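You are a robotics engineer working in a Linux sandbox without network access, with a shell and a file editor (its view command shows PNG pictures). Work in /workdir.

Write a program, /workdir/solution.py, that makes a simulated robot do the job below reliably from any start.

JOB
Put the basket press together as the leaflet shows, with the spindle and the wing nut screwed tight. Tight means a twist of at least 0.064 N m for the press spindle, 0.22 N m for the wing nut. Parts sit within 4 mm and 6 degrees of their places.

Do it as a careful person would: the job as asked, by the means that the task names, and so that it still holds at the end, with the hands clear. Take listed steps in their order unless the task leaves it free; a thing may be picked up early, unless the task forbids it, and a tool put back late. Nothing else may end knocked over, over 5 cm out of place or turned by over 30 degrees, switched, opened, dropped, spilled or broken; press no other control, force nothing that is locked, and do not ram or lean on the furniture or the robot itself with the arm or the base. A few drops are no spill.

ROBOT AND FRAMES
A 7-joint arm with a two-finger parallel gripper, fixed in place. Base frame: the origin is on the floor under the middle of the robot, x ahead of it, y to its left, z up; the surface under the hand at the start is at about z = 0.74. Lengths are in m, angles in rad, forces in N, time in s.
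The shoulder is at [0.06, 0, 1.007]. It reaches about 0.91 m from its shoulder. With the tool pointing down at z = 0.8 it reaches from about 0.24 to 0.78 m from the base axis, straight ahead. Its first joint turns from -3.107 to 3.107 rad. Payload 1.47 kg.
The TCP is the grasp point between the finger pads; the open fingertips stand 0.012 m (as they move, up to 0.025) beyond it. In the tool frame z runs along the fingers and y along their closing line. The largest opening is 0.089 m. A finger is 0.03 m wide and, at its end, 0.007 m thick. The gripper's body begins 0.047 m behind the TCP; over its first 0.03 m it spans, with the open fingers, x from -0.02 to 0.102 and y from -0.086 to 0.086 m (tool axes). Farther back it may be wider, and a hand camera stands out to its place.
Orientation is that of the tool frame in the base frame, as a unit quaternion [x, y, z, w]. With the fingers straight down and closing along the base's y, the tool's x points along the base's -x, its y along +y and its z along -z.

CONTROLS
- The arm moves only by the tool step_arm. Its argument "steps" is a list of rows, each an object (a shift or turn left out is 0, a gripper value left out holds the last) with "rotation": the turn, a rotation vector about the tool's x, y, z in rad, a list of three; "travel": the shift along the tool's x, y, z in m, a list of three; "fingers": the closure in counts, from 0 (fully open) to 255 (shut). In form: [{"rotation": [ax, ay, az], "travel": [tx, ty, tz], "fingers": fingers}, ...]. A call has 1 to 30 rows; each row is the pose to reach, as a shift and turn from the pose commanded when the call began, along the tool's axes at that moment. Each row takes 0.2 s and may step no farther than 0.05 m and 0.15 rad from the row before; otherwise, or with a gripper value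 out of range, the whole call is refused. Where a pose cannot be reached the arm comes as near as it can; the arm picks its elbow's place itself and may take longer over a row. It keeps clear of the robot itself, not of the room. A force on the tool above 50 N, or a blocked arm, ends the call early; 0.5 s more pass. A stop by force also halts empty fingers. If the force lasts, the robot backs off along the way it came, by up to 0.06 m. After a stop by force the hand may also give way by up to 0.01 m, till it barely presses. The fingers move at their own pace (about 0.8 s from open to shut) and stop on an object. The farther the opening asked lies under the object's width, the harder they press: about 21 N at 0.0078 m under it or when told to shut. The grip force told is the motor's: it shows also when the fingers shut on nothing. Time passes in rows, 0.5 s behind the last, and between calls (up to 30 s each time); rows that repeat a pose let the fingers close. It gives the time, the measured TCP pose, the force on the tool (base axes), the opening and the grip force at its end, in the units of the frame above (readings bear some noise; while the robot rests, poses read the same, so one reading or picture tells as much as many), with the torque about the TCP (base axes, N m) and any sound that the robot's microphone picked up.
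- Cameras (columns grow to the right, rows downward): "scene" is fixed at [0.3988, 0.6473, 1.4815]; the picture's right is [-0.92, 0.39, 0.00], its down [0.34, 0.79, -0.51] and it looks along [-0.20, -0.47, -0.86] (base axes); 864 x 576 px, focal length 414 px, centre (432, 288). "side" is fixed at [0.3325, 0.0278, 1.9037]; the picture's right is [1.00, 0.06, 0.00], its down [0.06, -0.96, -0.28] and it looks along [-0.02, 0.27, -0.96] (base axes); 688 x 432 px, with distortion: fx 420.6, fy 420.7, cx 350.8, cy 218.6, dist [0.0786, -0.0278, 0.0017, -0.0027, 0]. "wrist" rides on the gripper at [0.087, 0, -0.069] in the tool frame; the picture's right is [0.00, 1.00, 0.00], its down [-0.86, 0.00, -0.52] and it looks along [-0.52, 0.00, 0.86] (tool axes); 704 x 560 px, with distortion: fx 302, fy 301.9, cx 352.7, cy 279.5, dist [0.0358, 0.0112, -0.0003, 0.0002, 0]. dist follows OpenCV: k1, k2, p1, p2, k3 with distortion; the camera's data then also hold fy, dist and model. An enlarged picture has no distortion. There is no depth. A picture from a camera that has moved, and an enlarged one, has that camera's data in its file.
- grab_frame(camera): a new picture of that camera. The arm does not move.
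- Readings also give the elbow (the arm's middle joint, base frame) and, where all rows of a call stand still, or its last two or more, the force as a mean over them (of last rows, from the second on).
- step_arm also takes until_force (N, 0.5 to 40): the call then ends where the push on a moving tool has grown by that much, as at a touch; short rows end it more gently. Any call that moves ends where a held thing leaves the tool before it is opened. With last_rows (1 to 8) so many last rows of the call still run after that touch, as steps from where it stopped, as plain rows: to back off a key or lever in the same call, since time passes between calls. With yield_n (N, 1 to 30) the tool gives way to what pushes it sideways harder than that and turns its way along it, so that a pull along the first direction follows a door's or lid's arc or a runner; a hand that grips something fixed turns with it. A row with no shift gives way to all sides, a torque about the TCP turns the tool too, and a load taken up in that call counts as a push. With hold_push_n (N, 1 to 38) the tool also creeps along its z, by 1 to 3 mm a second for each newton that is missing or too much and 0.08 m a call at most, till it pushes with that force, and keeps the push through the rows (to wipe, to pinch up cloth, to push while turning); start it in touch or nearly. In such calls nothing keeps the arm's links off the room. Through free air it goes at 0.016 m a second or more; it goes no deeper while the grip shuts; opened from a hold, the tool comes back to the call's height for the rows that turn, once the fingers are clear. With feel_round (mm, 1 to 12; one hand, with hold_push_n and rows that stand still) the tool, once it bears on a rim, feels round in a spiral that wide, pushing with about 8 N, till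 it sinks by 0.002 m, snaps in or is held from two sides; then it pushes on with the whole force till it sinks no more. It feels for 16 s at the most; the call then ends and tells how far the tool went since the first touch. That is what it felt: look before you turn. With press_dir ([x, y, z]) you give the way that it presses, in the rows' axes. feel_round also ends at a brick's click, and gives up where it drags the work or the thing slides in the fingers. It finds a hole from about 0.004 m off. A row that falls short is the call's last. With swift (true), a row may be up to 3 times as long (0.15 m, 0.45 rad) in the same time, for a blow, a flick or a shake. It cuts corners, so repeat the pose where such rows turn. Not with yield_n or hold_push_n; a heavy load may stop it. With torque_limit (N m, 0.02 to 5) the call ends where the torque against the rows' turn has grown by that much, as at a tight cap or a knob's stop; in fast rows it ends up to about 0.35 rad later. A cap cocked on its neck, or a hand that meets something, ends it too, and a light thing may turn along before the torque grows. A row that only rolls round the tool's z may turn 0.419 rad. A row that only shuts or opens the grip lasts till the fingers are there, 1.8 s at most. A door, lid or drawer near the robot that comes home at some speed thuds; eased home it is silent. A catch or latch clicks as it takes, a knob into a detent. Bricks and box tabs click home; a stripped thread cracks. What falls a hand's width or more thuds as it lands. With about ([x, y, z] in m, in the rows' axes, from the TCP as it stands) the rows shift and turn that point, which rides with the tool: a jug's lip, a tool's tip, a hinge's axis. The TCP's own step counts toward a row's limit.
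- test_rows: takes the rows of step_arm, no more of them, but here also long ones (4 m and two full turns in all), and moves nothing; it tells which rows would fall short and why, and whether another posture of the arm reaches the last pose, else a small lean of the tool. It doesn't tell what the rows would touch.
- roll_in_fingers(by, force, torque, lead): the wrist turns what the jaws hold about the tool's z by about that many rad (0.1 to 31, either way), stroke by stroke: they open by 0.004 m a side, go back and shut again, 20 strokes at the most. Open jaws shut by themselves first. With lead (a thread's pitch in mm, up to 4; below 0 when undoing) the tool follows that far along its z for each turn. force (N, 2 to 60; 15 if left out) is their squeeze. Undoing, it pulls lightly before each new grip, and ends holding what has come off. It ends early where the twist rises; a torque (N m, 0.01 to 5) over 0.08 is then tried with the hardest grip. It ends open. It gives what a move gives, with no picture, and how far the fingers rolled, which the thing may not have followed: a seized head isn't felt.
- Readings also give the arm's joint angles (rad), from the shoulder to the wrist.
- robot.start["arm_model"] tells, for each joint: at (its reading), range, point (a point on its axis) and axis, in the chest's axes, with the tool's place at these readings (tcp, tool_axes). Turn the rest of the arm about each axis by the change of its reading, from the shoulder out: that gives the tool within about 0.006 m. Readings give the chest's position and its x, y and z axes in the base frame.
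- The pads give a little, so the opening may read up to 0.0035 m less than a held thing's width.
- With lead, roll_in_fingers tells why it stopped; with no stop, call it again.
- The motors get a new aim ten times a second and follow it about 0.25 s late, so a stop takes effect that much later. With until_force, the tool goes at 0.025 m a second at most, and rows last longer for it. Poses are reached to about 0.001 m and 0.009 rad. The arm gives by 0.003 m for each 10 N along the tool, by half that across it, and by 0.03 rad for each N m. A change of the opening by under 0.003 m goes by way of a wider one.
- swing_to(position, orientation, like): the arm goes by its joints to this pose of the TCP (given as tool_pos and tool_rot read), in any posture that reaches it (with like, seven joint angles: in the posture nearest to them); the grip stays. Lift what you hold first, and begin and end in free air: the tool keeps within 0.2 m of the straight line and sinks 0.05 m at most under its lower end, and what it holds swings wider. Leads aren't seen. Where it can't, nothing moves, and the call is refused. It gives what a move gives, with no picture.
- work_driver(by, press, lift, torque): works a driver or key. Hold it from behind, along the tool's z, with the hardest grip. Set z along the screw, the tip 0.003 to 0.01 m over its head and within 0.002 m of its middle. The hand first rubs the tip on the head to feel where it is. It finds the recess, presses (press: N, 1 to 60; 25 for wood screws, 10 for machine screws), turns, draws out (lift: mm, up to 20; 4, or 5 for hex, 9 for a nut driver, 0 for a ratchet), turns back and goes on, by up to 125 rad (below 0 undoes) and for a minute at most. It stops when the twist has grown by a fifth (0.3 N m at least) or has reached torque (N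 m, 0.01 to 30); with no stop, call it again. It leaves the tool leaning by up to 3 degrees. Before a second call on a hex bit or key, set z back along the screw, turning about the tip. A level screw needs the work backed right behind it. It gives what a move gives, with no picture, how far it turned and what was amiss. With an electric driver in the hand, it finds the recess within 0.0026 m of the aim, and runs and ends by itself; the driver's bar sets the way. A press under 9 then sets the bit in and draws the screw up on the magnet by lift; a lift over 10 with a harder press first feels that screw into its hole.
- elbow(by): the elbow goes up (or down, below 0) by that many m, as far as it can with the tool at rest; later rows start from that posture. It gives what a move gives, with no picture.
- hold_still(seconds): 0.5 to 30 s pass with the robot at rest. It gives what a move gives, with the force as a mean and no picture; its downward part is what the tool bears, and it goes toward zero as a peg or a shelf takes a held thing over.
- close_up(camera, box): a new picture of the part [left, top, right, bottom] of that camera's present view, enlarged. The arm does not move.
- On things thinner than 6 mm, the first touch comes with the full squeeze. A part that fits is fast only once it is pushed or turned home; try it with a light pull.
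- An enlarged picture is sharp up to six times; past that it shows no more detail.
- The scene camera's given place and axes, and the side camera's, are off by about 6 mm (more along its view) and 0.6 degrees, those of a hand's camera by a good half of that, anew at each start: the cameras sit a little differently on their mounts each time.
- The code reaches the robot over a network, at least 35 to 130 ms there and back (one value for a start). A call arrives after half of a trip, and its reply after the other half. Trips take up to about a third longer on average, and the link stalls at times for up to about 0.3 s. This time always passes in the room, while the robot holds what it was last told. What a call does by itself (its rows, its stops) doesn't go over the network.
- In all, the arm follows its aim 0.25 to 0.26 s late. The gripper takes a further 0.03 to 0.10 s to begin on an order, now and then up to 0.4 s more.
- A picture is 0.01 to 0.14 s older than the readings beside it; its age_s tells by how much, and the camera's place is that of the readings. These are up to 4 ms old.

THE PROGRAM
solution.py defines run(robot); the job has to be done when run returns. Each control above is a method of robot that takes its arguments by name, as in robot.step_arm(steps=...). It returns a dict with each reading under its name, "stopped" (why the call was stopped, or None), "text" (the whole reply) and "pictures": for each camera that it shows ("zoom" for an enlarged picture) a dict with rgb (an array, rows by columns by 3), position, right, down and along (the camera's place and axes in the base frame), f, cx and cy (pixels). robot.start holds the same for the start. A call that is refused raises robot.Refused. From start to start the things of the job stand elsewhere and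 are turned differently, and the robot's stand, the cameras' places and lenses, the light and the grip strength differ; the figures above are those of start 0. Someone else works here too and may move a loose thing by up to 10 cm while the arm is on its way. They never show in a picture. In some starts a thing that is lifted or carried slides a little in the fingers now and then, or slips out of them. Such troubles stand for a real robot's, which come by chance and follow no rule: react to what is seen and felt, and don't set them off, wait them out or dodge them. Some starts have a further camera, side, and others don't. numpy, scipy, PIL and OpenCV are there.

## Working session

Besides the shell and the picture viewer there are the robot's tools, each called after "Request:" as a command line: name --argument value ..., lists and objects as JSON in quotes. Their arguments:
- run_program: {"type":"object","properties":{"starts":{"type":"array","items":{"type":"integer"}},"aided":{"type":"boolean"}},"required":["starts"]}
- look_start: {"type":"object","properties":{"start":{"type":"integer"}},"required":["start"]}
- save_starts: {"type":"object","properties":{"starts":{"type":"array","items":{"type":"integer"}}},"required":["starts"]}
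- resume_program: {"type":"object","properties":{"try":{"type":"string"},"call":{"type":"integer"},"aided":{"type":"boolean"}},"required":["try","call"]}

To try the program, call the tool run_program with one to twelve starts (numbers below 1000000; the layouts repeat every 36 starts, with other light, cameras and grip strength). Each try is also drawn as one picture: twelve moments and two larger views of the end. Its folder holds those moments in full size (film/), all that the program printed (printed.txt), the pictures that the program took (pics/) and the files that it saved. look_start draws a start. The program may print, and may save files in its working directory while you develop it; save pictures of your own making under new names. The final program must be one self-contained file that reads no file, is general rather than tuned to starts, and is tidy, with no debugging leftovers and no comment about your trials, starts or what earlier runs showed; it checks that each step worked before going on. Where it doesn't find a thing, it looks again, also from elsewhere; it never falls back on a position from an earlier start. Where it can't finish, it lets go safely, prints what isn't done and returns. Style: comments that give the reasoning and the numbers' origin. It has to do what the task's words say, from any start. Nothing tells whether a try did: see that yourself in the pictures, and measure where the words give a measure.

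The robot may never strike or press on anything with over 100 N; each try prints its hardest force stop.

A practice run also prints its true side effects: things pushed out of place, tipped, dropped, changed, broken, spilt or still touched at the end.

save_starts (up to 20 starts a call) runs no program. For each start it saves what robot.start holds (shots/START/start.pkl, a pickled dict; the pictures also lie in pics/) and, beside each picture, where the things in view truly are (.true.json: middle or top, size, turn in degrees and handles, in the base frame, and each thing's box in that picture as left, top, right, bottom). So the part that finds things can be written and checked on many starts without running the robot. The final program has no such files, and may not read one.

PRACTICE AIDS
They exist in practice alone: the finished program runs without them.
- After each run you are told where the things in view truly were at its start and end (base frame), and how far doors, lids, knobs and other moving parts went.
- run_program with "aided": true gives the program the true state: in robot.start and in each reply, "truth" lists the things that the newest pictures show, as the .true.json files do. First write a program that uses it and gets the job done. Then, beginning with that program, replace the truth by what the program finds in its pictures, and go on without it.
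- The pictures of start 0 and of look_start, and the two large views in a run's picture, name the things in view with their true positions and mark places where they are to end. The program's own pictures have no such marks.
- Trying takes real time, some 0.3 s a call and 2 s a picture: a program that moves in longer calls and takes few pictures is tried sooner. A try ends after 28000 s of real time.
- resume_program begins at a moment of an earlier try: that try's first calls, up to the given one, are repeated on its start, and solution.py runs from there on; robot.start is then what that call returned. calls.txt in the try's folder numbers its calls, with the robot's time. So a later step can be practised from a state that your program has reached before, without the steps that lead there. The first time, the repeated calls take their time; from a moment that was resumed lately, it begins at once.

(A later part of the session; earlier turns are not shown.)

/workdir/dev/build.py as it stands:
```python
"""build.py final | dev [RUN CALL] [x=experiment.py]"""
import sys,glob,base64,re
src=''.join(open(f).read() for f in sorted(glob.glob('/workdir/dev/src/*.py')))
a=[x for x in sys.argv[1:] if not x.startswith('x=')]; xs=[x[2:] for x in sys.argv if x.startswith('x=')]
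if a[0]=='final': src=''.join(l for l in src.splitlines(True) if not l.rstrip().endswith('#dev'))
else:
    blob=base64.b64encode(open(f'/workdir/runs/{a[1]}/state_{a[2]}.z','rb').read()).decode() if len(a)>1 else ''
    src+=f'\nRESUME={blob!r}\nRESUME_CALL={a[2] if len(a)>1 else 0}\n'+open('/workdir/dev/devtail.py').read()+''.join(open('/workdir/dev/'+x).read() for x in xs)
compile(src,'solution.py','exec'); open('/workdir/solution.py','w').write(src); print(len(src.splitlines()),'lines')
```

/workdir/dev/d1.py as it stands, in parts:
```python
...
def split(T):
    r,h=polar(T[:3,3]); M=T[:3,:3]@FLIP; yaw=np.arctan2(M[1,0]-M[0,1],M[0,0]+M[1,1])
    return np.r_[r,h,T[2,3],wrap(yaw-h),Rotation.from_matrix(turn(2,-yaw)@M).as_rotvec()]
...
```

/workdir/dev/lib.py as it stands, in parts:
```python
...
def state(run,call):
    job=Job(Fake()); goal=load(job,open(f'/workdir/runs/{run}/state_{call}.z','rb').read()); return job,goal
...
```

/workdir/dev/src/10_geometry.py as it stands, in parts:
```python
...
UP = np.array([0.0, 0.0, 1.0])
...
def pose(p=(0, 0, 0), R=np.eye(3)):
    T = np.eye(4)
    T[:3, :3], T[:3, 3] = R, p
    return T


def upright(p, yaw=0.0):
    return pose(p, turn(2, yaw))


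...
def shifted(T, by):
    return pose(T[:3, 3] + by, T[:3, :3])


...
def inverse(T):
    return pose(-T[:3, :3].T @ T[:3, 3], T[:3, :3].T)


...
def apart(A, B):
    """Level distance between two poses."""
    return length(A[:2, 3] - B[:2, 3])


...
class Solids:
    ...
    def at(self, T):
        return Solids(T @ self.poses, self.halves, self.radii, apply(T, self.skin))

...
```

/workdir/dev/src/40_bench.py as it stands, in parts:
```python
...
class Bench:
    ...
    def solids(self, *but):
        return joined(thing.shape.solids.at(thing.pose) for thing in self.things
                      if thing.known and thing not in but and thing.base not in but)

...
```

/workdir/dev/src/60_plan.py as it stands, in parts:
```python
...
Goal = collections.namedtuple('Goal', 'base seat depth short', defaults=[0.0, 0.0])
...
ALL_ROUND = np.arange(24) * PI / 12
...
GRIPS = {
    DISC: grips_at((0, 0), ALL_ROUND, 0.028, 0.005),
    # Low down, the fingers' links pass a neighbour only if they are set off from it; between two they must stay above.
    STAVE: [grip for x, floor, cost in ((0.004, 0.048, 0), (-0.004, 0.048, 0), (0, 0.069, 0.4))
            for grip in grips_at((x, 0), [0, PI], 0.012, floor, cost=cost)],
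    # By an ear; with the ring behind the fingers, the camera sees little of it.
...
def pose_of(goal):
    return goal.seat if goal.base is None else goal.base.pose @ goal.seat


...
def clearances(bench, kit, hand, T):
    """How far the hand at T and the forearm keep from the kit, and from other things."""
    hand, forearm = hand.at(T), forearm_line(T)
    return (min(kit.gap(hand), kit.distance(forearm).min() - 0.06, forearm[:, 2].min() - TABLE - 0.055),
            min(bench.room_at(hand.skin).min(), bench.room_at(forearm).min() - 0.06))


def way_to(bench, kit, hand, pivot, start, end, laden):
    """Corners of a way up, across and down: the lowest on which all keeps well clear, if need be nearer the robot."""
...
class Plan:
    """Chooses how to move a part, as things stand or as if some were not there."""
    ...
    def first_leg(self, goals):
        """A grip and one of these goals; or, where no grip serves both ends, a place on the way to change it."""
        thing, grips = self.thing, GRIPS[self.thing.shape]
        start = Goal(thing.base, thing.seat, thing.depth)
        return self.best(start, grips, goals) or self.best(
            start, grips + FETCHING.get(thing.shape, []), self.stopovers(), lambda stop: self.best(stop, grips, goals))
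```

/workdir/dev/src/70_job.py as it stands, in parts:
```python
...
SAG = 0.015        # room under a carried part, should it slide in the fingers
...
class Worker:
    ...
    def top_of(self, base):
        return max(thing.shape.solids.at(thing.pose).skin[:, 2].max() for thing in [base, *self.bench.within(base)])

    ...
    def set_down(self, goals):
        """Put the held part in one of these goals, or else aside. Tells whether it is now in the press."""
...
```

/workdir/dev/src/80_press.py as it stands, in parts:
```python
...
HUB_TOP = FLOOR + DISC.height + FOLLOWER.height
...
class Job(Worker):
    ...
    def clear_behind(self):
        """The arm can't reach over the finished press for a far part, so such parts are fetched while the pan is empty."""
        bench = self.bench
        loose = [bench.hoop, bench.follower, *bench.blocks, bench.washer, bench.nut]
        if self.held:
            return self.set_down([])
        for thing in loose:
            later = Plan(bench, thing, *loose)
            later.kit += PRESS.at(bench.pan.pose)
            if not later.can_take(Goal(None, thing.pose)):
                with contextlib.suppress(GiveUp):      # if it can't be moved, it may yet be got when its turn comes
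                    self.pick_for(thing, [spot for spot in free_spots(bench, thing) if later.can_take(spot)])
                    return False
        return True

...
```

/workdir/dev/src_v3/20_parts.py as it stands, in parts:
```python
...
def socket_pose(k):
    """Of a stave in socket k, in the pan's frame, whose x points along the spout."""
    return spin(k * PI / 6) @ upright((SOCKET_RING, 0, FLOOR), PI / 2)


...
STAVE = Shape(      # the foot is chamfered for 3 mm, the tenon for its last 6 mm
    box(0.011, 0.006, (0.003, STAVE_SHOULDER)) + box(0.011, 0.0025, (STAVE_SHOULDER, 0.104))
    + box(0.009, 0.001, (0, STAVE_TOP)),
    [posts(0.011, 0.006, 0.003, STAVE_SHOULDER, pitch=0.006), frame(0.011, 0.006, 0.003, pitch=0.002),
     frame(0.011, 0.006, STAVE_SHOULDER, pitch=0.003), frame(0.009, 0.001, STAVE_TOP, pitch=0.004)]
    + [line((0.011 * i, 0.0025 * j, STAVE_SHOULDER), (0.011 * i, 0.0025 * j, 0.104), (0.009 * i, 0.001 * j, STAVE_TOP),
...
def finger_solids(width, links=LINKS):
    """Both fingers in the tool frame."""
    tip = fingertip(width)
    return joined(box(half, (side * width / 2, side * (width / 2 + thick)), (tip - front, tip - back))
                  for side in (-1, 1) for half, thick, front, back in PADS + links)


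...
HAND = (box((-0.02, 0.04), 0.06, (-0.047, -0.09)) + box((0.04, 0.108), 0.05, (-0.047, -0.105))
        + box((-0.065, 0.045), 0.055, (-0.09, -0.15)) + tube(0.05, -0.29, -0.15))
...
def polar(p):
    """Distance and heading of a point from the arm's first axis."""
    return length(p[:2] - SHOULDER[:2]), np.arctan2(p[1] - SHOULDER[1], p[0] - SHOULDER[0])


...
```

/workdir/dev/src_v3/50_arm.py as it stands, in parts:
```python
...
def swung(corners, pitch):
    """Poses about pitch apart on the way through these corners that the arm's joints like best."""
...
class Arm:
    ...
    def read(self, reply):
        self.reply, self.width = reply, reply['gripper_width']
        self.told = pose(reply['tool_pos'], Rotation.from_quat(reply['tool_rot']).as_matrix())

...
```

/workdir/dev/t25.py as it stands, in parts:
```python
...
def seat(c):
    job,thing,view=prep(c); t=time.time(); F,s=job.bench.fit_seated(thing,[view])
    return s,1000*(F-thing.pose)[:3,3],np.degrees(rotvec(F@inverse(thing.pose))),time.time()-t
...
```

```bash
cd /workdir/dev; python3 - <<'E'
def sub(f,a,b):
    s=open('src/'+f).read(); assert s.count(a)==1,(f,a,s.count(a)); open('src/'+f,'w').write(s.replace(a,b))
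sub('80_press.py',"""        loose = [bench.hoop, bench.follower, *bench.blocks, bench.washer, bench.nut]
        if self.held:
            return self.set_down([])
        for thing in loose:
            later = Plan(bench, thing, *loose)
""","""        if self.held:
            return self.set_down([])
        for thing in [bench.hoop, bench.follower, *bench.blocks, bench.washer, bench.nut]:
            later = Plan(bench, thing, *(part for part in bench.things if part.shape in GRIPS))
""")
E
cat > /tmp/q.py <<'E'
import sys; sys.path.insert(0,'/workdir/dev')
from t11 import *
for run,call,get in [('020_start44',342,lambda b:min(b.blocks,key=lambda t:polar(t.pose[:3,3])[0])),('020_start44',18,lambda b:b.disc),('020_start44',126,lambda b:[s for s in b.staves if s.base is b.rack][0])]:
    job,_=state(run,call); b=job.bench; th=get(b)
    goals=[Goal(b.pan, upright(HUB_TOP * UP, yaw), 0.05,0.016) for yaw in ALL_ROUND] if th.shape is not STAVE else [Goal(b.pan,socket_pose(k),.022) for k in range(12)]
    grip,goal=Plan(b,th).first_leg(goals)
    start=shifted(th.pose@grip.seat,(th.depth+0.012)*UP); seat=inverse(grip.seat)
    end=shifted(pose_of(goal),(job.top_of(b.pan)+.035-pose_of(goal)[2,3])*UP)@grip.seat
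    hand=HAND+finger_solids(round(grip.width,3))+th.shape.solids.at(seat)+th.shape.solids.at(inverse(start)@shifted(start@seat,-SAG*UP))
    t0=time.time(); w=way_to(b,b.solids(th),hand,seat[:3,3],start,end,True); print(th.name,time.time()-t0)
    print(np.array([[apart(T,end),T[2,3],min(clearances(b,b.solids(th),hand,T))] for T in w]).T.round(3))
    print('least',min(min(clearances(b,b.solids(th),hand,T)) for T in swung(w,0.004)[15:]))
E
python3 /tmp/q.py; python3 t11.py 018_start9 020_start51; python3 build.py dev
```

```text
block 0.09060001373291016
[[0.434 0.434 0.412 0.389 0.366 0.344 0.321 0.299 0.276 0.254 0.232 0.21  0.188 0.167 0.145 0.124 0.103 0.082 0.061 0.04  0.02  0.    0.   ]
 [0.777 0.827 0.837 0.847 0.847 0.847 0.847 0.847 0.847 0.847 0.857 0.882 0.907 0.932 0.957 0.967 0.982 1.007 1.026 1.026 1.026 1.026 1.026]
 [0.03  0.03  0.03  0.03  0.027 0.027 0.027 0.03  0.03  0.03  0.03  0.03  0.03  0.03  0.03  0.03  0.03  0.03  0.03  0.022 0.02  0.02  0.02 ]]
least 0.019999999999998366
drain disc 0.20270490646362305
[[0.45  0.45  0.426 0.403 0.38  0.358 0.336 0.313 0.29  0.267 0.244 0.222 0.2   0.179 0.158 0.137 0.117 0.098 0.08  0.065 0.053 0.036 0.018 0.    0.   ]
 [0.784 0.834 0.844 0.844 0.854 0.854 0.854 0.874 0.894 0.894 0.894 0.894 0.894 0.894 0.894 0.894 0.894 0.894 0.894 0.894 0.894 0.894 0.894 0.898 0.873]
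 [0.024 0.029 0.03  0.03  0.03  0.028 0.027 0.03  0.03  0.03  0.03  0.03  0.03  0.03  0.03  0.03  0.03  0.03  0.03  0.03  0.03  0.03  0.03  0.03  0.02 ]]
least 0.020223748416156557
stave 0.8390769958496094
[[ 0.208  0.208  0.201  0.195  0.189  0.183  0.176  0.17   0.163  0.156  0.15   0.143  0.136  0.13   0.123  0.117  0.11   0.103  0.097  0.09   0.083  0.077  0.07   0.064  0.057  0.05   0.044  0.037
   0.031  0.025  0.018  0.012  0.006  0.     0.   ]
 [ 0.856  0.946  0.946  0.946  0.946  0.946  0.946  0.946  0.946  0.946  0.946  0.946  0.946  0.946  0.946  0.946  0.946  0.946  0.946  0.946  0.946  0.946  0.946  0.946  0.971  0.996  1.021  1.046
   1.071  1.096  1.121  1.146  1.146  1.156  1.006]
 [-0.003  0.025  0.03   0.03   0.03   0.03   0.03   0.03   0.03   0.03   0.03   0.03   0.03   0.03   0.03   0.03   0.03   0.03   0.03   0.03   0.03   0.03   0.03   0.03   0.03   0.03   0.03   0.03
   0.03   0.03   0.029  0.03   0.03   0.03   0.007]]
least 0.006539864440028612
018_start9
   fetch check 0.3
   the drai drain di r0.87 lean 52 skew 0.0 w0.028 roll -0.3>-0.1 crowd 0.14 0.19  t 0.2
   the uppe block    r0.86 lean 44 skew 0.0 w0.052 roll -0.1>-0.1 crowd 0.00 0.18  t 0.1
020_start51
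   fetching block    r0.81 lean 28 skew 0.0 w0.052 roll 0.2>-0.0 crowd 0.11 0.00 FERRY [0.7  1.33] t 2.5
   fetch check 2.8
   the wash washer   r0.87 lean 52 skew 0.0 w0.038 roll 0.1>-0.1 crowd 0.00 0.38  t 0.2
1859 lines
```

Request:
run_program --starts '[44,51,57,58,61,62,66,69,95,39,45,71]'

```text
start 44: the program ran to its end; ended at 1032 s after 582 calls; force stops 0; side effects: none; picture: runs/021_start44/film.png
truly, at the start (base frame, m): press pan middle [0.555, 0.014, 0.773], turned -94.0 degrees; oak stave middle [0.436, 0.411, 0.801], turned -102.0 degrees; oak stave middle [0.426, 0.366, 0.801], turned -102.0 degrees; oak stave middle [0.416, 0.321, 0.801], turned -102.0 degrees; oak stave middle [0.406, 0.276, 0.801], turned -102.0 degrees; oak stave middle [0.397, 0.231, 0.801], turned -102.0 degrees; oak stave middle [0.387, 0.186, 0.801], turned -102.0 degrees; oak stave middle [0.498, 0.397, 0.801], turned -102.0 degrees; oak stave middle [0.489, 0.353, 0.801], turned -102.0 degrees; oak stave middle [0.479, 0.308, 0.801], turned -102.0 degrees; oak stave middle [0.469, 0.263, 0.801], turned -102.0 degrees; oak stave middle [0.459, 0.218, 0.801], turned -102.0 degrees; oak stave middle [0.449, 0.173, 0.801], turned -102.0 degrees; press hoop middle [0.658, 0.3, 0.747], turned 67.0 degrees; drain disc middle [0.663, -0.426, 0.752], turned 168.0 degrees; press follower middle [0.6, -0.178, 0.777], turned -110.0 degrees
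truly, at the end (base frame, m): press pan middle [0.555, 0.013, 0.773], turned -94.0 degrees; oak stave middle [0.508, -0.015, 0.84], turned 116.0 degrees; oak stave middle [0.536, 0.069, 0.84], turned -154.0 degrees; oak stave middle [0.567, 0.075, 0.84], turned 176.0 degrees; oak stave middle [0.598, 0.065, 0.84], turned 146.0 degrees; oak stave middle [0.619, 0.04, 0.84], turned 117.0 degrees; oak stave middle [0.625, 0.009, 0.84], turned -94.0 degrees; oak stave middle [0.502, 0.017, 0.84], turned -94.0 degrees; oak stave middle [0.512, 0.047, 0.84], turned -124.0 degrees; oak stave middle [0.529, -0.039, 0.84], turned 147.0 degrees; oak stave middle [0.559, -0.049, 0.84], turned 176.0 degrees; oak stave middle [0.591, -0.042, 0.84], turned -154.0 degrees; oak stave middle [0.615, -0.021, 0.84], turned -124.0 degrees; press hoop middle [0.563, 0.014, 0.886], turned 86.0 degrees; drain disc middle [0.563, 0.013, 0.797], turned -155.0 degrees; press follower middle [0.563, 0.013, 0.846], turned -99.0 degrees
the drain disc: the fingers missed the drain disc
the drain disc: the drain disc has moved
The press is put together.

start 51: the program ran to its end; ended at 1086 s after 580 calls; force stops 0; side effects: none; picture: runs/021_start51/film.png
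truly, at the start (base frame, m): press pan middle [0.553, 0.341, 0.773], turned -45.0 degrees; oak stave middle [0.144, 0.491, 0.801], turned -30.0 degrees; oak stave middle [0.184, 0.468, 0.801], turned -30.0 degrees; oak stave middle [0.224, 0.445, 0.801], turned -30.0 degrees; oak stave middle [0.264, 0.422, 0.801], turned -30.0 degrees; oak stave middle [0.304, 0.399, 0.801], turned -30.0 degrees; oak stave middle [0.344, 0.376, 0.801], turned -30.0 degrees; oak stave middle [0.176, 0.546, 0.801], turned -30.0 degrees; oak stave middle [0.216, 0.523, 0.801], turned -30.0 degrees; oak stave middle [0.256, 0.5, 0.801], turned -30.0 degrees; oak stave middle [0.296, 0.478, 0.801], turned -30.0 degrees; oak stave middle [0.336, 0.455, 0.801], turned -30.0 degrees; oak stave middle [0.376, 0.432, 0.801], turned -30.0 degrees; press hoop middle [0.421, 0.606, 0.747], turned -72.0 degrees; drain disc middle [0.808, 0.026, 0.752], turned 105.0 degrees; press follower middle [0.763, 0.209, 0.777], turned -40.0 degrees
truly, at the end (base frame, m): press pan middle [0.553, 0.341, 0.773], turned -45.0 degrees; oak stave middle [0.602, 0.303, 0.84], turned -135.0 degrees; oak stave middle [0.542, 0.407, 0.84], turned -165.0 degrees; oak stave middle [0.618, 0.33, 0.84], turned -105.0 degrees; oak stave middle [0.618, 0.362, 0.84], turned -75.0 degrees; oak stave middle [0.602, 0.39, 0.84], turned -45.0 degrees; oak stave middle [0.574, 0.407, 0.84], turned -15.0 degrees; oak stave middle [0.515, 0.303, 0.84], turned 135.0 degrees; oak stave middle [0.499, 0.33, 0.84], turned -75.0 degrees; oak stave middle [0.543, 0.287, 0.84], turned 165.0 degrees; oak stave middle [0.574, 0.287, 0.84], turned -165.0 degrees; oak stave middle [0.515, 0.39, 0.84], turned 45.0 degrees; oak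 stave middle [0.499, 0.362, 0.84], turned 76.0 degrees; press hoop middle [0.56, 0.347, 0.886], turned 135.0 degrees; drain disc middle [0.559, 0.347, 0.797], turned 135.0 degrees; press follower middle [0.559, 0.346, 0.846], turned -8.0 degrees
The press is put together.

start 57: the program ran to its end; ended at 1049 s after 593 calls; force stops 0; side effects: none; picture: runs/021_start57/film.png
truly, at the start (base frame, m): press pan middle [0.47, 0.2, 0.773], turned -43.0 degrees; oak stave middle [0.086, 0.424, 0.801], turned -38.0 degrees; oak stave middle [0.122, 0.396, 0.801], turned -38.0 degrees; oak stave middle [0.158, 0.367, 0.801], turned -38.0 degrees; oak stave middle [0.194, 0.339, 0.801], turned -38.0 degrees; oak stave middle [0.23, 0.31, 0.801], turned -38.0 degrees; oak stave middle [0.266, 0.282, 0.801], turned -38.0 degrees; oak stave middle [0.126, 0.474, 0.801], turned -38.0 degrees; oak stave middle [0.162, 0.446, 0.801], turned -38.0 degrees; oak stave middle [0.198, 0.417, 0.801], turned -38.0 degrees; oak stave middle [0.234, 0.389, 0.801], turned -38.0 degrees; oak stave middle [0.27, 0.36, 0.801], turned -38.0 degrees; oak stave middle [0.306, 0.332, 0.801], turned -38.0 degrees; press hoop middle [0.361, 0.496, 0.747], turned -48.0 degrees; drain disc middle [0.832, 0.055, 0.752], turned 36.0 degrees; press follower middle [0.597, 0.351, 0.777], turned -129.0 degrees
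truly, at the end (base frame, m): press pan middle [0.47, 0.2, 0.773], turned -43.0 degrees; oak stave middle [0.43, 0.248, 0.84], turned -133.0 degrees; oak stave middle [0.521, 0.164, 0.84], turned -133.0 degrees; oak stave middle [0.489, 0.266, 0.84], turned 167.0 degrees; oak stave middle [0.535, 0.192, 0.84], turned -103.0 degrees; oak stave middle [0.517, 0.251, 0.84], turned 137.0 degrees; oak stave middle [0.534, 0.224, 0.84], turned -72.0 degrees; oak stave middle [0.416, 0.188, 0.84], turned -73.0 degrees; oak stave middle [0.433, 0.16, 0.84], turned 137.0 degrees; oak stave middle [0.415, 0.22, 0.84], turned -103.0 degrees; oak stave middle [0.461, 0.146, 0.84], turned 167.0 degrees; oak stave middle [0.493, 0.146, 0.84], turned -163.0 degrees; oak stave middle [0.457, 0.265, 0.84], turned 17.0 degrees; press hoop middle [0.475, 0.206, 0.886], turned 137.0 degrees; drain disc middle [0.476, 0.205, 0.797], turned 82.0 degrees; press follower middle [0.475, 0.206, 0.846], turned -142.0 degrees
the follower: the fingers missed the follower
the follower: the follower has moved
The press is put together.

start 58: the program ran to its end; ended at 1048 s after 570 calls; force stops 0; side effects: none; picture: runs/021_start58/film.png
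truly, at the start (base frame, m): press pan middle [0.579, 0.32, 0.773], turned -51.0 degrees; oak stave middle [0.158, 0.491, 0.801], turned -33.0 degrees; oak stave middle [0.196, 0.466, 0.801], turned -33.0 degrees; oak stave middle [0.235, 0.441, 0.801], turned -33.0 degrees; oak stave middle [0.274, 0.416, 0.801], turned -33.0 degrees; oak stave middle [0.312, 0.391, 0.801], turned -33.0 degrees; oak stave middle [0.351, 0.367, 0.801], turned -33.0 degrees; oak stave middle [0.192, 0.545, 0.801], turned -33.0 degrees; oak stave middle [0.231, 0.52, 0.801], turned -33.0 degrees; oak stave middle [0.27, 0.495, 0.801], turned -33.0 degrees; oak stave middle [0.308, 0.47, 0.801], turned -33.0 degrees; oak stave middle [0.347, 0.445, 0.801], turned -33.0 degrees; oak stave middle [0.386, 0.42, 0.801], turned -33.0 degrees; press hoop middle [0.367, 0.604, 0.747], turned 132.0 degrees; drain disc middle [0.877, 0.123, 0.752], turned -51.0 degrees; press follower middle [0.776, 0.247, 0.777], turned -54.0 degrees
truly, at the end (base frame, m): press pan middle [0.579, 0.32, 0.773], turned -51.0 degrees; oak stave middle [0.624, 0.276, 0.84], turned -141.0 degrees; oak stave middle [0.576, 0.386, 0.84], turned -172.0 degrees; oak stave middle [0.643, 0.302, 0.84], turned -111.0 degrees; oak stave middle [0.647, 0.334, 0.84], turned -82.0 degrees; oak stave middle [0.634, 0.363, 0.84], turned -52.0 degrees; oak stave middle [0.608, 0.382, 0.84], turned -21.0 degrees; oak stave middle [0.537, 0.286, 0.84], turned 129.0 degrees; oak stave middle [0.524, 0.315, 0.84], turned -81.0 degrees; oak stave middle [0.563, 0.267, 0.84], turned 159.0 degrees; oak stave middle [0.595, 0.264, 0.84], turned -172.0 degrees; oak stave middle [0.547, 0.373, 0.84], turned 39.0 degrees; oak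 stave middle [0.528, 0.347, 0.84], turned 69.0 degrees; press hoop middle [0.586, 0.325, 0.886], turned -51.0 degrees; drain disc middle [0.586, 0.325, 0.797], turned -28.0 degrees; press follower middle [0.586, 0.325, 0.846], turned -30.0 degrees
The press is put together.

start 61: the program ran to its end; ended at 1061 s after 579 calls; force stops 0; side effects: none; picture: runs/021_start61/film.png
truly, at the start (base frame, m): press pan middle [0.376, 0.388, 0.773], turned -45.0 degrees; oak stave middle [0.003, 0.547, 0.801], turned -39.0 degrees; oak stave middle [0.039, 0.518, 0.801], turned -39.0 degrees; oak stave middle [0.074, 0.489, 0.801], turned -39.0 degrees; oak stave middle [0.11, 0.461, 0.801], turned -39.0 degrees; oak stave middle [0.146, 0.432, 0.801], turned -39.0 degrees; oak stave middle [0.182, 0.403, 0.801], turned -39.0 degrees; oak stave middle [0.043, 0.597, 0.801], turned -39.0 degrees; oak stave middle [0.079, 0.568, 0.801], turned -39.0 degrees; oak stave middle [0.115, 0.539, 0.801], turned -39.0 degrees; oak stave middle [0.15, 0.51, 0.801], turned -39.0 degrees; oak stave middle [0.186, 0.481, 0.801], turned -39.0 degrees; oak stave middle [0.222, 0.452, 0.801], turned -39.0 degrees; press hoop middle [0.259, 0.615, 0.747], turned 43.0 degrees; drain disc middle [0.668, 0.18, 0.752], turned -45.0 degrees; press follower middle [0.601, 0.321, 0.777], turned 83.0 degrees
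truly, at the end (base frame, m): press pan middle [0.376, 0.388, 0.773], turned -45.0 degrees; oak stave middle [0.322, 0.378, 0.84], turned -75.0 degrees; oak stave middle [0.322, 0.41, 0.84], turned -105.0 degrees; oak stave middle [0.442, 0.378, 0.84], turned -105.0 degrees; oak stave middle [0.441, 0.41, 0.84], turned -75.0 degrees; oak stave middle [0.397, 0.454, 0.84], turned 165.0 degrees; oak stave middle [0.425, 0.438, 0.84], turned -45.0 degrees; oak stave middle [0.338, 0.35, 0.84], turned -45.0 degrees; oak stave middle [0.366, 0.334, 0.84], turned 165.0 degrees; oak stave middle [0.398, 0.334, 0.84], turned -165.0 degrees; oak stave middle [0.425, 0.35, 0.84], turned -135.0 degrees; oak stave middle [0.338, 0.437, 0.84], turned -135.0 degrees; oak stave middle [0.366, 0.454, 0.84], turned -164.0 degrees; press hoop middle [0.383, 0.394, 0.886], turned 135.0 degrees; drain disc middle [0.382, 0.394, 0.797], turned -15.0 degrees; press follower middle [0.382, 0.394, 0.846], turned 143.0 degrees
the upper block: stopped in row 19: the held thing left the tool
The press is put together.

start 62: the program ran to its end; ended at 1064 s after 603 calls; force stops 0; side effects: none; picture: runs/021_start62/film.png
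truly, at the start (base frame, m): press pan middle [0.511, 0.101, 0.773], turned -41.0 degrees; oak stave middle [0.172, 0.378, 0.801], turned -28.0 degrees; oak stave middle [0.212, 0.357, 0.801], turned -28.0 degrees; oak stave middle [0.253, 0.335, 0.801], turned -28.0 degrees; oak stave middle [0.293, 0.313, 0.801], turned -28.0 degrees; oak stave middle [0.334, 0.292, 0.801], turned -28.0 degrees; oak stave middle [0.374, 0.27, 0.801], turned -28.0 degrees; oak stave middle [0.202, 0.435, 0.801], turned -28.0 degrees; oak stave middle [0.242, 0.413, 0.801], turned -28.0 degrees; oak stave middle [0.283, 0.391, 0.801], turned -28.0 degrees; oak stave middle [0.323, 0.37, 0.801], turned -28.0 degrees; oak stave middle [0.364, 0.348, 0.801], turned -28.0 degrees; oak stave middle [0.405, 0.326, 0.801], turned -28.0 degrees; press hoop middle [0.549, 0.494, 0.747], turned -127.0 degrees; drain disc middle [0.821, -0.072, 0.752], turned 31.0 degrees; press follower middle [0.646, 0.297, 0.777], turned -131.0 degrees
truly, at the end (base frame, m): press pan middle [0.511, 0.101, 0.773], turned -41.0 degrees; oak stave middle [0.562, 0.066, 0.84], turned -131.0 degrees; oak stave middle [0.577, 0.095, 0.84], turned -102.0 degrees; oak stave middle [0.575, 0.127, 0.84], turned -71.0 degrees; oak stave middle [0.557, 0.154, 0.84], turned -42.0 degrees; oak stave middle [0.528, 0.168, 0.84], turned -11.0 degrees; oak stave middle [0.536, 0.049, 0.84], turned 19.0 degrees; oak stave middle [0.475, 0.061, 0.84], turned 138.0 degrees; oak stave middle [0.504, 0.046, 0.84], turned 168.0 degrees; oak stave middle [0.496, 0.166, 0.84], turned 19.0 degrees; oak stave middle [0.47, 0.148, 0.84], turned 50.0 degrees; oak stave middle [0.456, 0.119, 0.84], turned 79.0 degrees; oak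 stave middle [0.458, 0.088, 0.84], turned -71.0 degrees; press hoop middle [0.518, 0.107, 0.887], turned 138.0 degrees; drain disc middle [0.517, 0.107, 0.797], turned 49.0 degrees; press follower middle [0.517, 0.107, 0.846], turned -128.0 degrees
stave 6: stopped in row 11: the held thing left the tool
the washer: stopped in row 9: the held thing left the tool
The press is put together.

start 66: the program ran to its end; ended at 1021 s after 587 calls; force stops 0; side effects: none; picture: runs/021_start66/film.png
truly, at the start (base frame, m): press pan middle [0.555, 0.217, 0.773], turned -43.0 degrees; oak stave middle [0.132, 0.36, 0.801], turned -38.0 degrees; oak stave middle [0.168, 0.331, 0.801], turned -38.0 degrees; oak stave middle [0.204, 0.303, 0.801], turned -38.0 degrees; oak stave middle [0.24, 0.274, 0.801], turned -38.0 degrees; oak stave middle [0.276, 0.246, 0.801], turned -38.0 degrees; oak stave middle [0.312, 0.217, 0.801], turned -38.0 degrees; oak stave middle [0.171, 0.41, 0.801], turned -38.0 degrees; oak stave middle [0.207, 0.381, 0.801], turned -38.0 degrees; oak stave middle [0.243, 0.353, 0.801], turned -38.0 degrees; oak stave middle [0.28, 0.325, 0.801], turned -38.0 degrees; oak stave middle [0.316, 0.296, 0.801], turned -38.0 degrees; oak stave middle [0.352, 0.268, 0.801], turned -38.0 degrees; press hoop middle [0.506, 0.46, 0.747], turned -143.0 degrees; drain disc middle [0.91, -0.01, 0.752], turned -27.0 degrees; press follower middle [0.765, 0.164, 0.777], turned 133.0 degrees
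truly, at the end (base frame, m): press pan middle [0.555, 0.217, 0.773], turned -43.0 degrees; oak stave middle [0.542, 0.282, 0.84], turned -163.0 degrees; oak stave middle [0.605, 0.18, 0.84], turned -133.0 degrees; oak stave middle [0.575, 0.283, 0.84], turned 167.0 degrees; oak stave middle [0.602, 0.268, 0.84], turned 137.0 degrees; oak stave middle [0.62, 0.24, 0.84], turned 107.0 degrees; oak stave middle [0.62, 0.209, 0.84], turned 77.0 degrees; oak stave middle [0.501, 0.205, 0.84], turned -73.0 degrees; oak stave middle [0.517, 0.178, 0.84], turned 136.0 degrees; oak stave middle [0.5, 0.237, 0.84], turned -103.0 degrees; oak stave middle [0.515, 0.265, 0.84], turned -133.0 degrees; oak stave middle [0.577, 0.163, 0.84], turned 17.0 degrees; oak stave middle [0.546, 0.162, 0.84], turned -13.0 degrees; press hoop middle [0.561, 0.223, 0.886], turned 137.0 degrees; drain disc middle [0.561, 0.223, 0.797], turned 18.0 degrees; press follower middle [0.56, 0.223, 0.846], turned -166.0 degrees
the upper block: the fingers missed the block
the upper block: the block has moved
The press is put together.

start 69: the program ran to its end; ended at 1081 s after 584 calls; force stops 0; side effects: none; picture: runs/021_start69/film.png
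truly, at the start (base frame, m): press pan middle [0.501, 0.329, 0.773], turned -47.0 degrees; oak stave middle [0.165, 0.54, 0.801], turned -45.0 degrees; oak stave middle [0.198, 0.508, 0.801], turned -45.0 degrees; oak stave middle [0.231, 0.476, 0.801], turned -45.0 degrees; oak stave middle [0.264, 0.444, 0.801], turned -45.0 degrees; oak stave middle [0.297, 0.411, 0.801], turned -45.0 degrees; oak stave middle [0.329, 0.379, 0.801], turned -45.0 degrees; oak stave middle [0.21, 0.586, 0.801], turned -45.0 degrees; oak stave middle [0.243, 0.554, 0.801], turned -45.0 degrees; oak stave middle [0.276, 0.521, 0.801], turned -45.0 degrees; oak stave middle [0.309, 0.489, 0.801], turned -45.0 degrees; oak stave middle [0.341, 0.457, 0.801], turned -45.0 degrees; oak stave middle [0.374, 0.425, 0.801], turned -45.0 degrees; press hoop middle [0.445, 0.616, 0.747], turned -92.0 degrees; drain disc middle [0.864, 0.036, 0.752], turned -111.0 degrees; press follower middle [0.76, 0.251, 0.777], turned 76.0 degrees
truly, at the end (base frame, m): press pan middle [0.501, 0.329, 0.773], turned -47.0 degrees; oak stave middle [0.447, 0.352, 0.84], turned -107.0 degrees; oak stave middle [0.492, 0.395, 0.84], turned -167.0 degrees; oak stave middle [0.566, 0.316, 0.84], turned -107.0 degrees; oak stave middle [0.525, 0.393, 0.84], turned 163.0 degrees; oak stave middle [0.567, 0.348, 0.84], turned -77.0 degrees; oak stave middle [0.552, 0.376, 0.84], turned 133.0 degrees; oak stave middle [0.462, 0.292, 0.84], turned 134.0 degrees; oak stave middle [0.446, 0.32, 0.84], turned -77.0 degrees; oak stave middle [0.489, 0.275, 0.84], turned 163.0 degrees; oak stave middle [0.521, 0.274, 0.84], turned -167.0 degrees; oak stave middle [0.465, 0.379, 0.84], turned -137.0 degrees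; oak stave middle [0.548, 0.289, 0.84], turned -137.0 degrees; press hoop middle [0.506, 0.335, 0.886], turned 133.0 degrees; drain disc middle [0.507, 0.334, 0.797], turned -53.0 degrees; press follower middle [0.507, 0.334, 0.846], turned 104.0 degrees
The press is put together.

start 95: the program ran to its end; ended at 1022 s after 582 calls; force stops 0; side effects: none; picture: runs/021_start95/film.png
truly, at the start (base frame, m): press pan middle [0.491, 0.046, 0.773], turned -73.0 degrees; oak stave middle [0.461, 0.454, 0.801], turned -94.0 degrees; oak stave middle [0.458, 0.409, 0.801], turned -94.0 degrees; oak stave middle [0.455, 0.363, 0.801], turned -94.0 degrees; oak stave middle [0.452, 0.317, 0.801], turned -94.0 degrees; oak stave middle [0.449, 0.271, 0.801], turned -94.0 degrees; oak stave middle [0.446, 0.225, 0.801], turned -94.0 degrees; oak stave middle [0.525, 0.45, 0.801], turned -94.0 degrees; oak stave middle [0.522, 0.404, 0.801], turned -94.0 degrees; oak stave middle [0.519, 0.359, 0.801], turned -94.0 degrees; oak stave middle [0.516, 0.313, 0.801], turned -94.0 degrees; oak stave middle [0.513, 0.267, 0.801], turned -94.0 degrees; oak stave middle [0.51, 0.221, 0.801], turned -94.0 degrees; press hoop middle [0.763, 0.297, 0.747], turned 76.0 degrees; drain disc middle [0.656, -0.352, 0.752], turned 163.0 degrees; press follower middle [0.667, -0.198, 0.777], turned -100.0 degrees
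truly, at the end (base frame, m): press pan middle [0.491, 0.045, 0.773], turned -73.0 degrees; oak stave middle [0.456, 0.003, 0.84], turned 136.0 degrees; oak stave middle [0.485, -0.013, 0.84], turned 167.0 degrees; oak stave middle [0.517, -0.012, 0.84], turned -163.0 degrees; oak stave middle [0.544, 0.005, 0.84], turned -134.0 degrees; oak stave middle [0.56, 0.033, 0.84], turned -104.0 degrees; oak stave middle [0.559, 0.065, 0.84], turned 106.0 degrees; oak stave middle [0.439, 0.03, 0.84], turned 107.0 degrees; oak stave middle [0.439, 0.062, 0.84], turned -103.0 degrees; oak stave middle [0.454, 0.09, 0.84], turned -133.0 degrees; oak stave middle [0.481, 0.107, 0.84], turned -164.0 degrees; oak stave middle [0.513, 0.108, 0.84], turned 166.0 degrees; oak stave middle [0.542, 0.093, 0.84], turned 136.0 degrees; press hoop middle [0.499, 0.048, 0.886], turned -73.0 degrees; drain disc middle [0.498, 0.048, 0.797], turned -164.0 degrees; press follower middle [0.499, 0.048, 0.846], turned -84.0 degrees
the drain disc: the fingers missed the drain disc
the drain disc: the drain disc has moved
The press is put together.

start 39: the program ran to its end; ended at 1125 s after 615 calls; force stops 0; side effects: none; picture: runs/021_start39/film.png
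truly, at the start (base frame, m): press pan middle [0.607, 0.378, 0.773], turned 132.0 degrees; oak stave middle [0.162, 0.34, 0.801], turned -36.0 degrees; oak stave middle [0.199, 0.313, 0.801], turned -36.0 degrees; oak stave middle [0.236, 0.286, 0.801], turned -36.0 degrees; oak stave middle [0.274, 0.259, 0.801], turned -36.0 degrees; oak stave middle [0.311, 0.232, 0.801], turned -36.0 degrees; oak stave middle [0.348, 0.205, 0.801], turned -36.0 degrees; oak stave middle [0.2, 0.392, 0.801], turned -36.0 degrees; oak stave middle [0.237, 0.365, 0.801], turned -36.0 degrees; oak stave middle [0.274, 0.338, 0.801], turned -36.0 degrees; oak stave middle [0.311, 0.311, 0.801], turned -36.0 degrees; oak stave middle [0.349, 0.284, 0.801], turned -36.0 degrees; oak stave middle [0.386, 0.257, 0.801], turned -36.0 degrees; press hoop middle [0.358, 0.526, 0.747], turned -78.0 degrees; drain disc middle [0.891, 0.045, 0.752], turned 141.0 degrees; press follower middle [0.739, 0.175, 0.777], turned -53.0 degrees
truly, at the end (base frame, m): press pan middle [0.581, 0.365, 0.773], turned 133.0 degrees; oak stave middle [0.618, 0.314, 0.84], turned -136.0 degrees; oak stave middle [0.635, 0.342, 0.84], turned -107.0 degrees; oak stave middle [0.636, 0.374, 0.84], turned -77.0 degrees; oak stave middle [0.621, 0.402, 0.84], turned -47.0 degrees; oak stave middle [0.593, 0.419, 0.84], turned -17.0 degrees; oak stave middle [0.561, 0.42, 0.84], turned 13.0 degrees; oak stave middle [0.53, 0.317, 0.84], turned 133.0 degrees; oak stave middle [0.558, 0.3, 0.84], turned 163.0 degrees; oak stave middle [0.59, 0.299, 0.84], turned -166.0 degrees; oak stave middle [0.533, 0.405, 0.84], turned 43.0 degrees; oak stave middle [0.516, 0.377, 0.84], turned 73.0 degrees; oak stave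 middle [0.516, 0.345, 0.84], turned 104.0 degrees; press hoop middle [0.575, 0.36, 0.886], turned 134.0 degrees; drain disc middle [0.576, 0.36, 0.797], turned 169.0 degrees; press follower middle [0.576, 0.359, 0.846], turned 5.0 degrees
the upper block: stopped in row 12: the held thing left the tool
The press is put together.

start 45: the program ran to its end; ended at 1073 s after 571 calls; force stops 0; side effects: none; picture: runs/021_start45/film.png
truly, at the start (base frame, m): press pan middle [0.598, 0.193, 0.773], turned -47.0 degrees; oak stave middle [0.225, 0.403, 0.801], turned -63.0 degrees; oak stave middle [0.246, 0.361, 0.801], turned -63.0 degrees; oak stave middle [0.266, 0.32, 0.801], turned -63.0 degrees; oak stave middle [0.287, 0.279, 0.801], turned -63.0 degrees; oak stave middle [0.308, 0.238, 0.801], turned -63.0 degrees; oak stave middle [0.328, 0.197, 0.801], turned -63.0 degrees; oak stave middle [0.282, 0.431, 0.801], turned -63.0 degrees; oak stave middle [0.303, 0.39, 0.801], turned -63.0 degrees; oak stave middle [0.324, 0.349, 0.801], turned -63.0 degrees; oak stave middle [0.344, 0.308, 0.801], turned -63.0 degrees; oak stave middle [0.365, 0.267, 0.801], turned -63.0 degrees; oak stave middle [0.385, 0.226, 0.801], turned -63.0 degrees; press hoop middle [0.521, 0.468, 0.747], turned 134.0 degrees; drain disc middle [0.928, 0.032, 0.752], turned -58.0 degrees; press follower middle [0.763, -0.01, 0.777], turned -59.0 degrees
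truly, at the end (base frame, m): press pan middle [0.598, 0.193, 0.773], turned -47.0 degrees; oak stave middle [0.587, 0.139, 0.84], turned 163.0 degrees; oak stave middle [0.619, 0.138, 0.84], turned -167.0 degrees; oak stave middle [0.622, 0.258, 0.84], turned 163.0 degrees; oak stave middle [0.664, 0.18, 0.84], turned -107.0 degrees; oak stave middle [0.649, 0.24, 0.84], turned 133.0 degrees; oak stave middle [0.665, 0.212, 0.84], turned -77.0 degrees; oak stave middle [0.544, 0.184, 0.84], turned -77.0 degrees; oak stave middle [0.559, 0.156, 0.84], turned 133.0 degrees; oak stave middle [0.545, 0.216, 0.84], turned -107.0 degrees; oak stave middle [0.562, 0.243, 0.84], turned -136.0 degrees; oak stave middle [0.59, 0.259, 0.84], turned -167.0 degrees; oak stave middle [0.646, 0.153, 0.84], turned -137.0 degrees; press hoop middle [0.605, 0.198, 0.886], turned -47.0 degrees; drain disc middle [0.604, 0.198, 0.797], turned -31.0 degrees; press follower middle [0.604, 0.199, 0.846], turned -45.0 degrees
The press is put together.

start 71: the program ran to its end; ended at 471 s after 271 calls; force stops 0; side effects: none; picture: runs/021_start71/film.png
truly, at the start (base frame, m): press pan middle [0.519, -0.231, 0.773], turned -93.0 degrees; oak stave middle [0.311, 0.166, 0.801], turned -91.0 degrees; oak stave middle [0.31, 0.12, 0.801], turned -91.0 degrees; oak stave middle [0.309, 0.074, 0.801], turned -91.0 degrees; oak stave middle [0.308, 0.028, 0.801], turned -91.0 degrees; oak stave middle [0.307, -0.018, 0.801], turned -91.0 degrees; oak stave middle [0.306, -0.064, 0.801], turned -91.0 degrees; oak stave middle [0.375, 0.165, 0.801], turned -91.0 degrees; oak stave middle [0.374, 0.119, 0.801], turned -91.0 degrees; oak stave middle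 [0.373, 0.073, 0.801], turned -91.0 degrees; oak stave middle [0.372, 0.027, 0.801], turned -91.0 degrees; oak stave middle [0.371, -0.019, 0.801], turned -91.0 degrees; oak stave middle [0.37, -0.065, 0.801], turned -91.0 degrees; press hoop middle [0.623, 0.009, 0.747], turned 65.0 degrees; drain disc middle [0.557, -0.609, 0.752], turned 133.0 degrees; press follower middle [0.525, -0.453, 0.777], turned -6.0 degrees
truly, at the end (base frame, m): press pan middle [0.519, -0.231, 0.773], turned -93.0 degrees; oak stave middle [0.561, -0.179, 0.84], turned 147.0 degrees; oak stave middle [0.524, -0.293, 0.84], turned 177.0 degrees; oak stave middle [0.583, -0.203, 0.84], turned 117.0 degrees; oak stave middle [0.589, -0.235, 0.84], turned 87.0 degrees; oak stave middle [0.579, -0.265, 0.84], turned 57.0 degrees; oak stave middle [0.555, -0.286, 0.84], turned 27.0 degrees; oak stave middle [0.415, -0.095, 0.746], turned 11.0 degrees; oak stave middle [0.465, -0.228, 0.84], turned 87.0 degrees; oak stave middle [0.499, -0.176, 0.84], turned -153.0 degrees; oak stave middle [0.531, -0.169, 0.84], turned 177.0 degrees; oak stave middle [0.493, -0.283, 0.84], turned -33.0 degrees; oak stave middle [0.472, -0.259, 0.84], turned -63.0 degrees; press hoop middle [0.623, 0.009, 0.747], turned 65.0 degrees; drain disc middle [0.528, -0.23, 0.797], turned 136.0 degrees; press follower middle [0.525, -0.453, 0.777], turned -6.0 degrees
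stave 12: the stave doesn't sit in the fingers as it was taken
Stopped: the stave is nowhere to be seen. Not done: stave 12, the hoop, the follower, the spindle, tightening the spindle, the lower block, the upper block, the washer, the wing nut, tightening the wing nut, the last look.
```

```bash
cd /workdir; tail -22 runs/021_start71/log.txt | cut -c1-250; tail -22 runs/021_start71/calls.txt | cut -c1-200; ls runs/021_start71/pics | tail -14; grep -h " end " runs/021_*/log.txt | python3 -c "
import sys,re,collections,numpy as np
d=collections.defaultdict(list)
for l in sys.stdin:
    m=re.match(r'\[.*?\] end (.*?) (-?[\d.]+) \[(.*?)\] \[(.*?)\]',l); d[m[1]].append((float(m[2]),np.linalg.norm(np.array(m[3].split(),float)),np.linalg.norm(np.array(m[4].split(),float))))
for k,v in d.items(): v=np.array(v); print(k,len(v),'support',v[:,0].min(),np.median(v[:,0]),'shift',v[:,1].max().round(2),'angle',v[:,2].max().round(2))
"
```

```text
[223 393] lowered True 0.33 [ 0.155 -0.011] [0.6, 0.1, -0.1]
[226 396] track pan 0.73 [0.248 0.127] 0.00
[226 396] measure stave 0.71 [ 0.049 -0.163  0.028] [ 0.079 -0.029 -0.114]
[226 396] == step stave 11 q [-0.9  0.   0.5  2.1 -0.   1.1 -0.8]
[226 396] take stave [0.374 0.119 0.746] pick [0.334 0.352 0.819 1.196 0.    0.    0.   ] place [ 0.464 -0.503  0.858 -1.123  0.     0.     0.   ] pan
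[229 400] track rack 0.73 [-0.046  0.197] -0.00
[234 409] gripped 12.10 [-0.145 -1.033 -0.35 ] [-0.9, -0.5, -0.7] 26.10
[235 410] way 0.85 0.94 0.94 0.94 0.94 0.94 0.94 1.00 1.00 1.00
[237 416] in hand stave 0.84 [-0.213 -0.071 -0.005] [ 0.004 -0.057 -0.07 ] 12.10
[237 416] track pan 0.65 [-0.675 -0.176] 0.00
[242 427] lowered True -0.18 [ 0.202 -0.224] [0.9, -0.7, 1.1]
[245 430] track pan 0.72 [0.419 0.103] 0.00
[245 430] measure stave 0.70 [-0.17  -0.018  0.127] [-0.093  0.109  0.056]
[245 430] == step stave 12 q [-1.4 -0.   0.9  2.1  0.   1.1  1.1]
[245 430] take stave [0.375 0.165 0.746] pick [ 0.356  0.483  0.84   1.064  0.     0.    -0.   ] place [ 0.46  -0.443  0.879  1.435  0.     0.    -0.   ] pan
[248 438] track rack 0.84 [0.223 0.108] 0.00
[253 446] gripped 11.80 [-0.136 -0.651  0.055] [-0.1, -0.4, 0.1] 27.60
[254 447] way 0.87 0.90 0.90 0.90 0.92 1.00 1.02
[256 452] in hand stave 0.23 [ 0.2 -0.3 -3.4] [  0.2 -20.5   0.1] 0.00
[256 452] MISHAP stave 12 the stave doesn't sit in the fingers as it was taken 0.00 [ 0.476 -0.199  1.024] [0.0, 0.1, 0.6]
[256 452] == mishap q [-0.9 -0.1  0.4  1.9  0.   1.3 -1.5]
[259 453] !! step_arm ['stopped in row 1: the held thing left the tool; the commanded pose is now the measured one']
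250 443.0 s step_arm
251 443.8 s step_arm
252 444.6 s step_arm
253 445.8 s step_arm
254 447.4 s step_arm
255 451.5 s step_arm
256 451.6 s close_up
257 451.8 s grab_frame
258 451.9 s close_up
259 452.7 s step_arm
260 456.3 s step_arm
261 456.4 s close_up
262 458.1 s step_arm
263 458.2 s close_up
264 460.4 s step_arm
265 460.4 s close_up
266 463.3 s step_arm
267 463.5 s close_up
268 466.8 s step_arm
269 466.9 s close_up
270 468.2 s step_arm
271 470.6 s step_arm
295_scene.json
295_scene.png
296_zoom.json
296_zoom.png
299_zoom.json
299_zoom.png
301_zoom.json
301_zoom.png
303_zoom.json
303_zoom.png
305_zoom.json
305_zoom.png
307_zoom.json
307_zoom.png
follower 11 support 0.67 0.7 shift 1.64 angle 0.34
hoop 11 support 0.8 0.81 shift 2.0 angle 0.54
drain disc 11 support -0.04 0.0 shift 0.51 angle 0.1
wing nut 11 support 0.79 0.82 shift 1.81 angle 1.03
washer 11 support 0.76 0.8 shift 1.78 angle 0.3
block 22 support 0.49 0.61 shift 2.09 angle 1.29
spindle 11 support 0.96 0.97 shift 2.01 angle 0.24
stave 132 support 0.33 0.58 shift 1.56 angle 0.86
```

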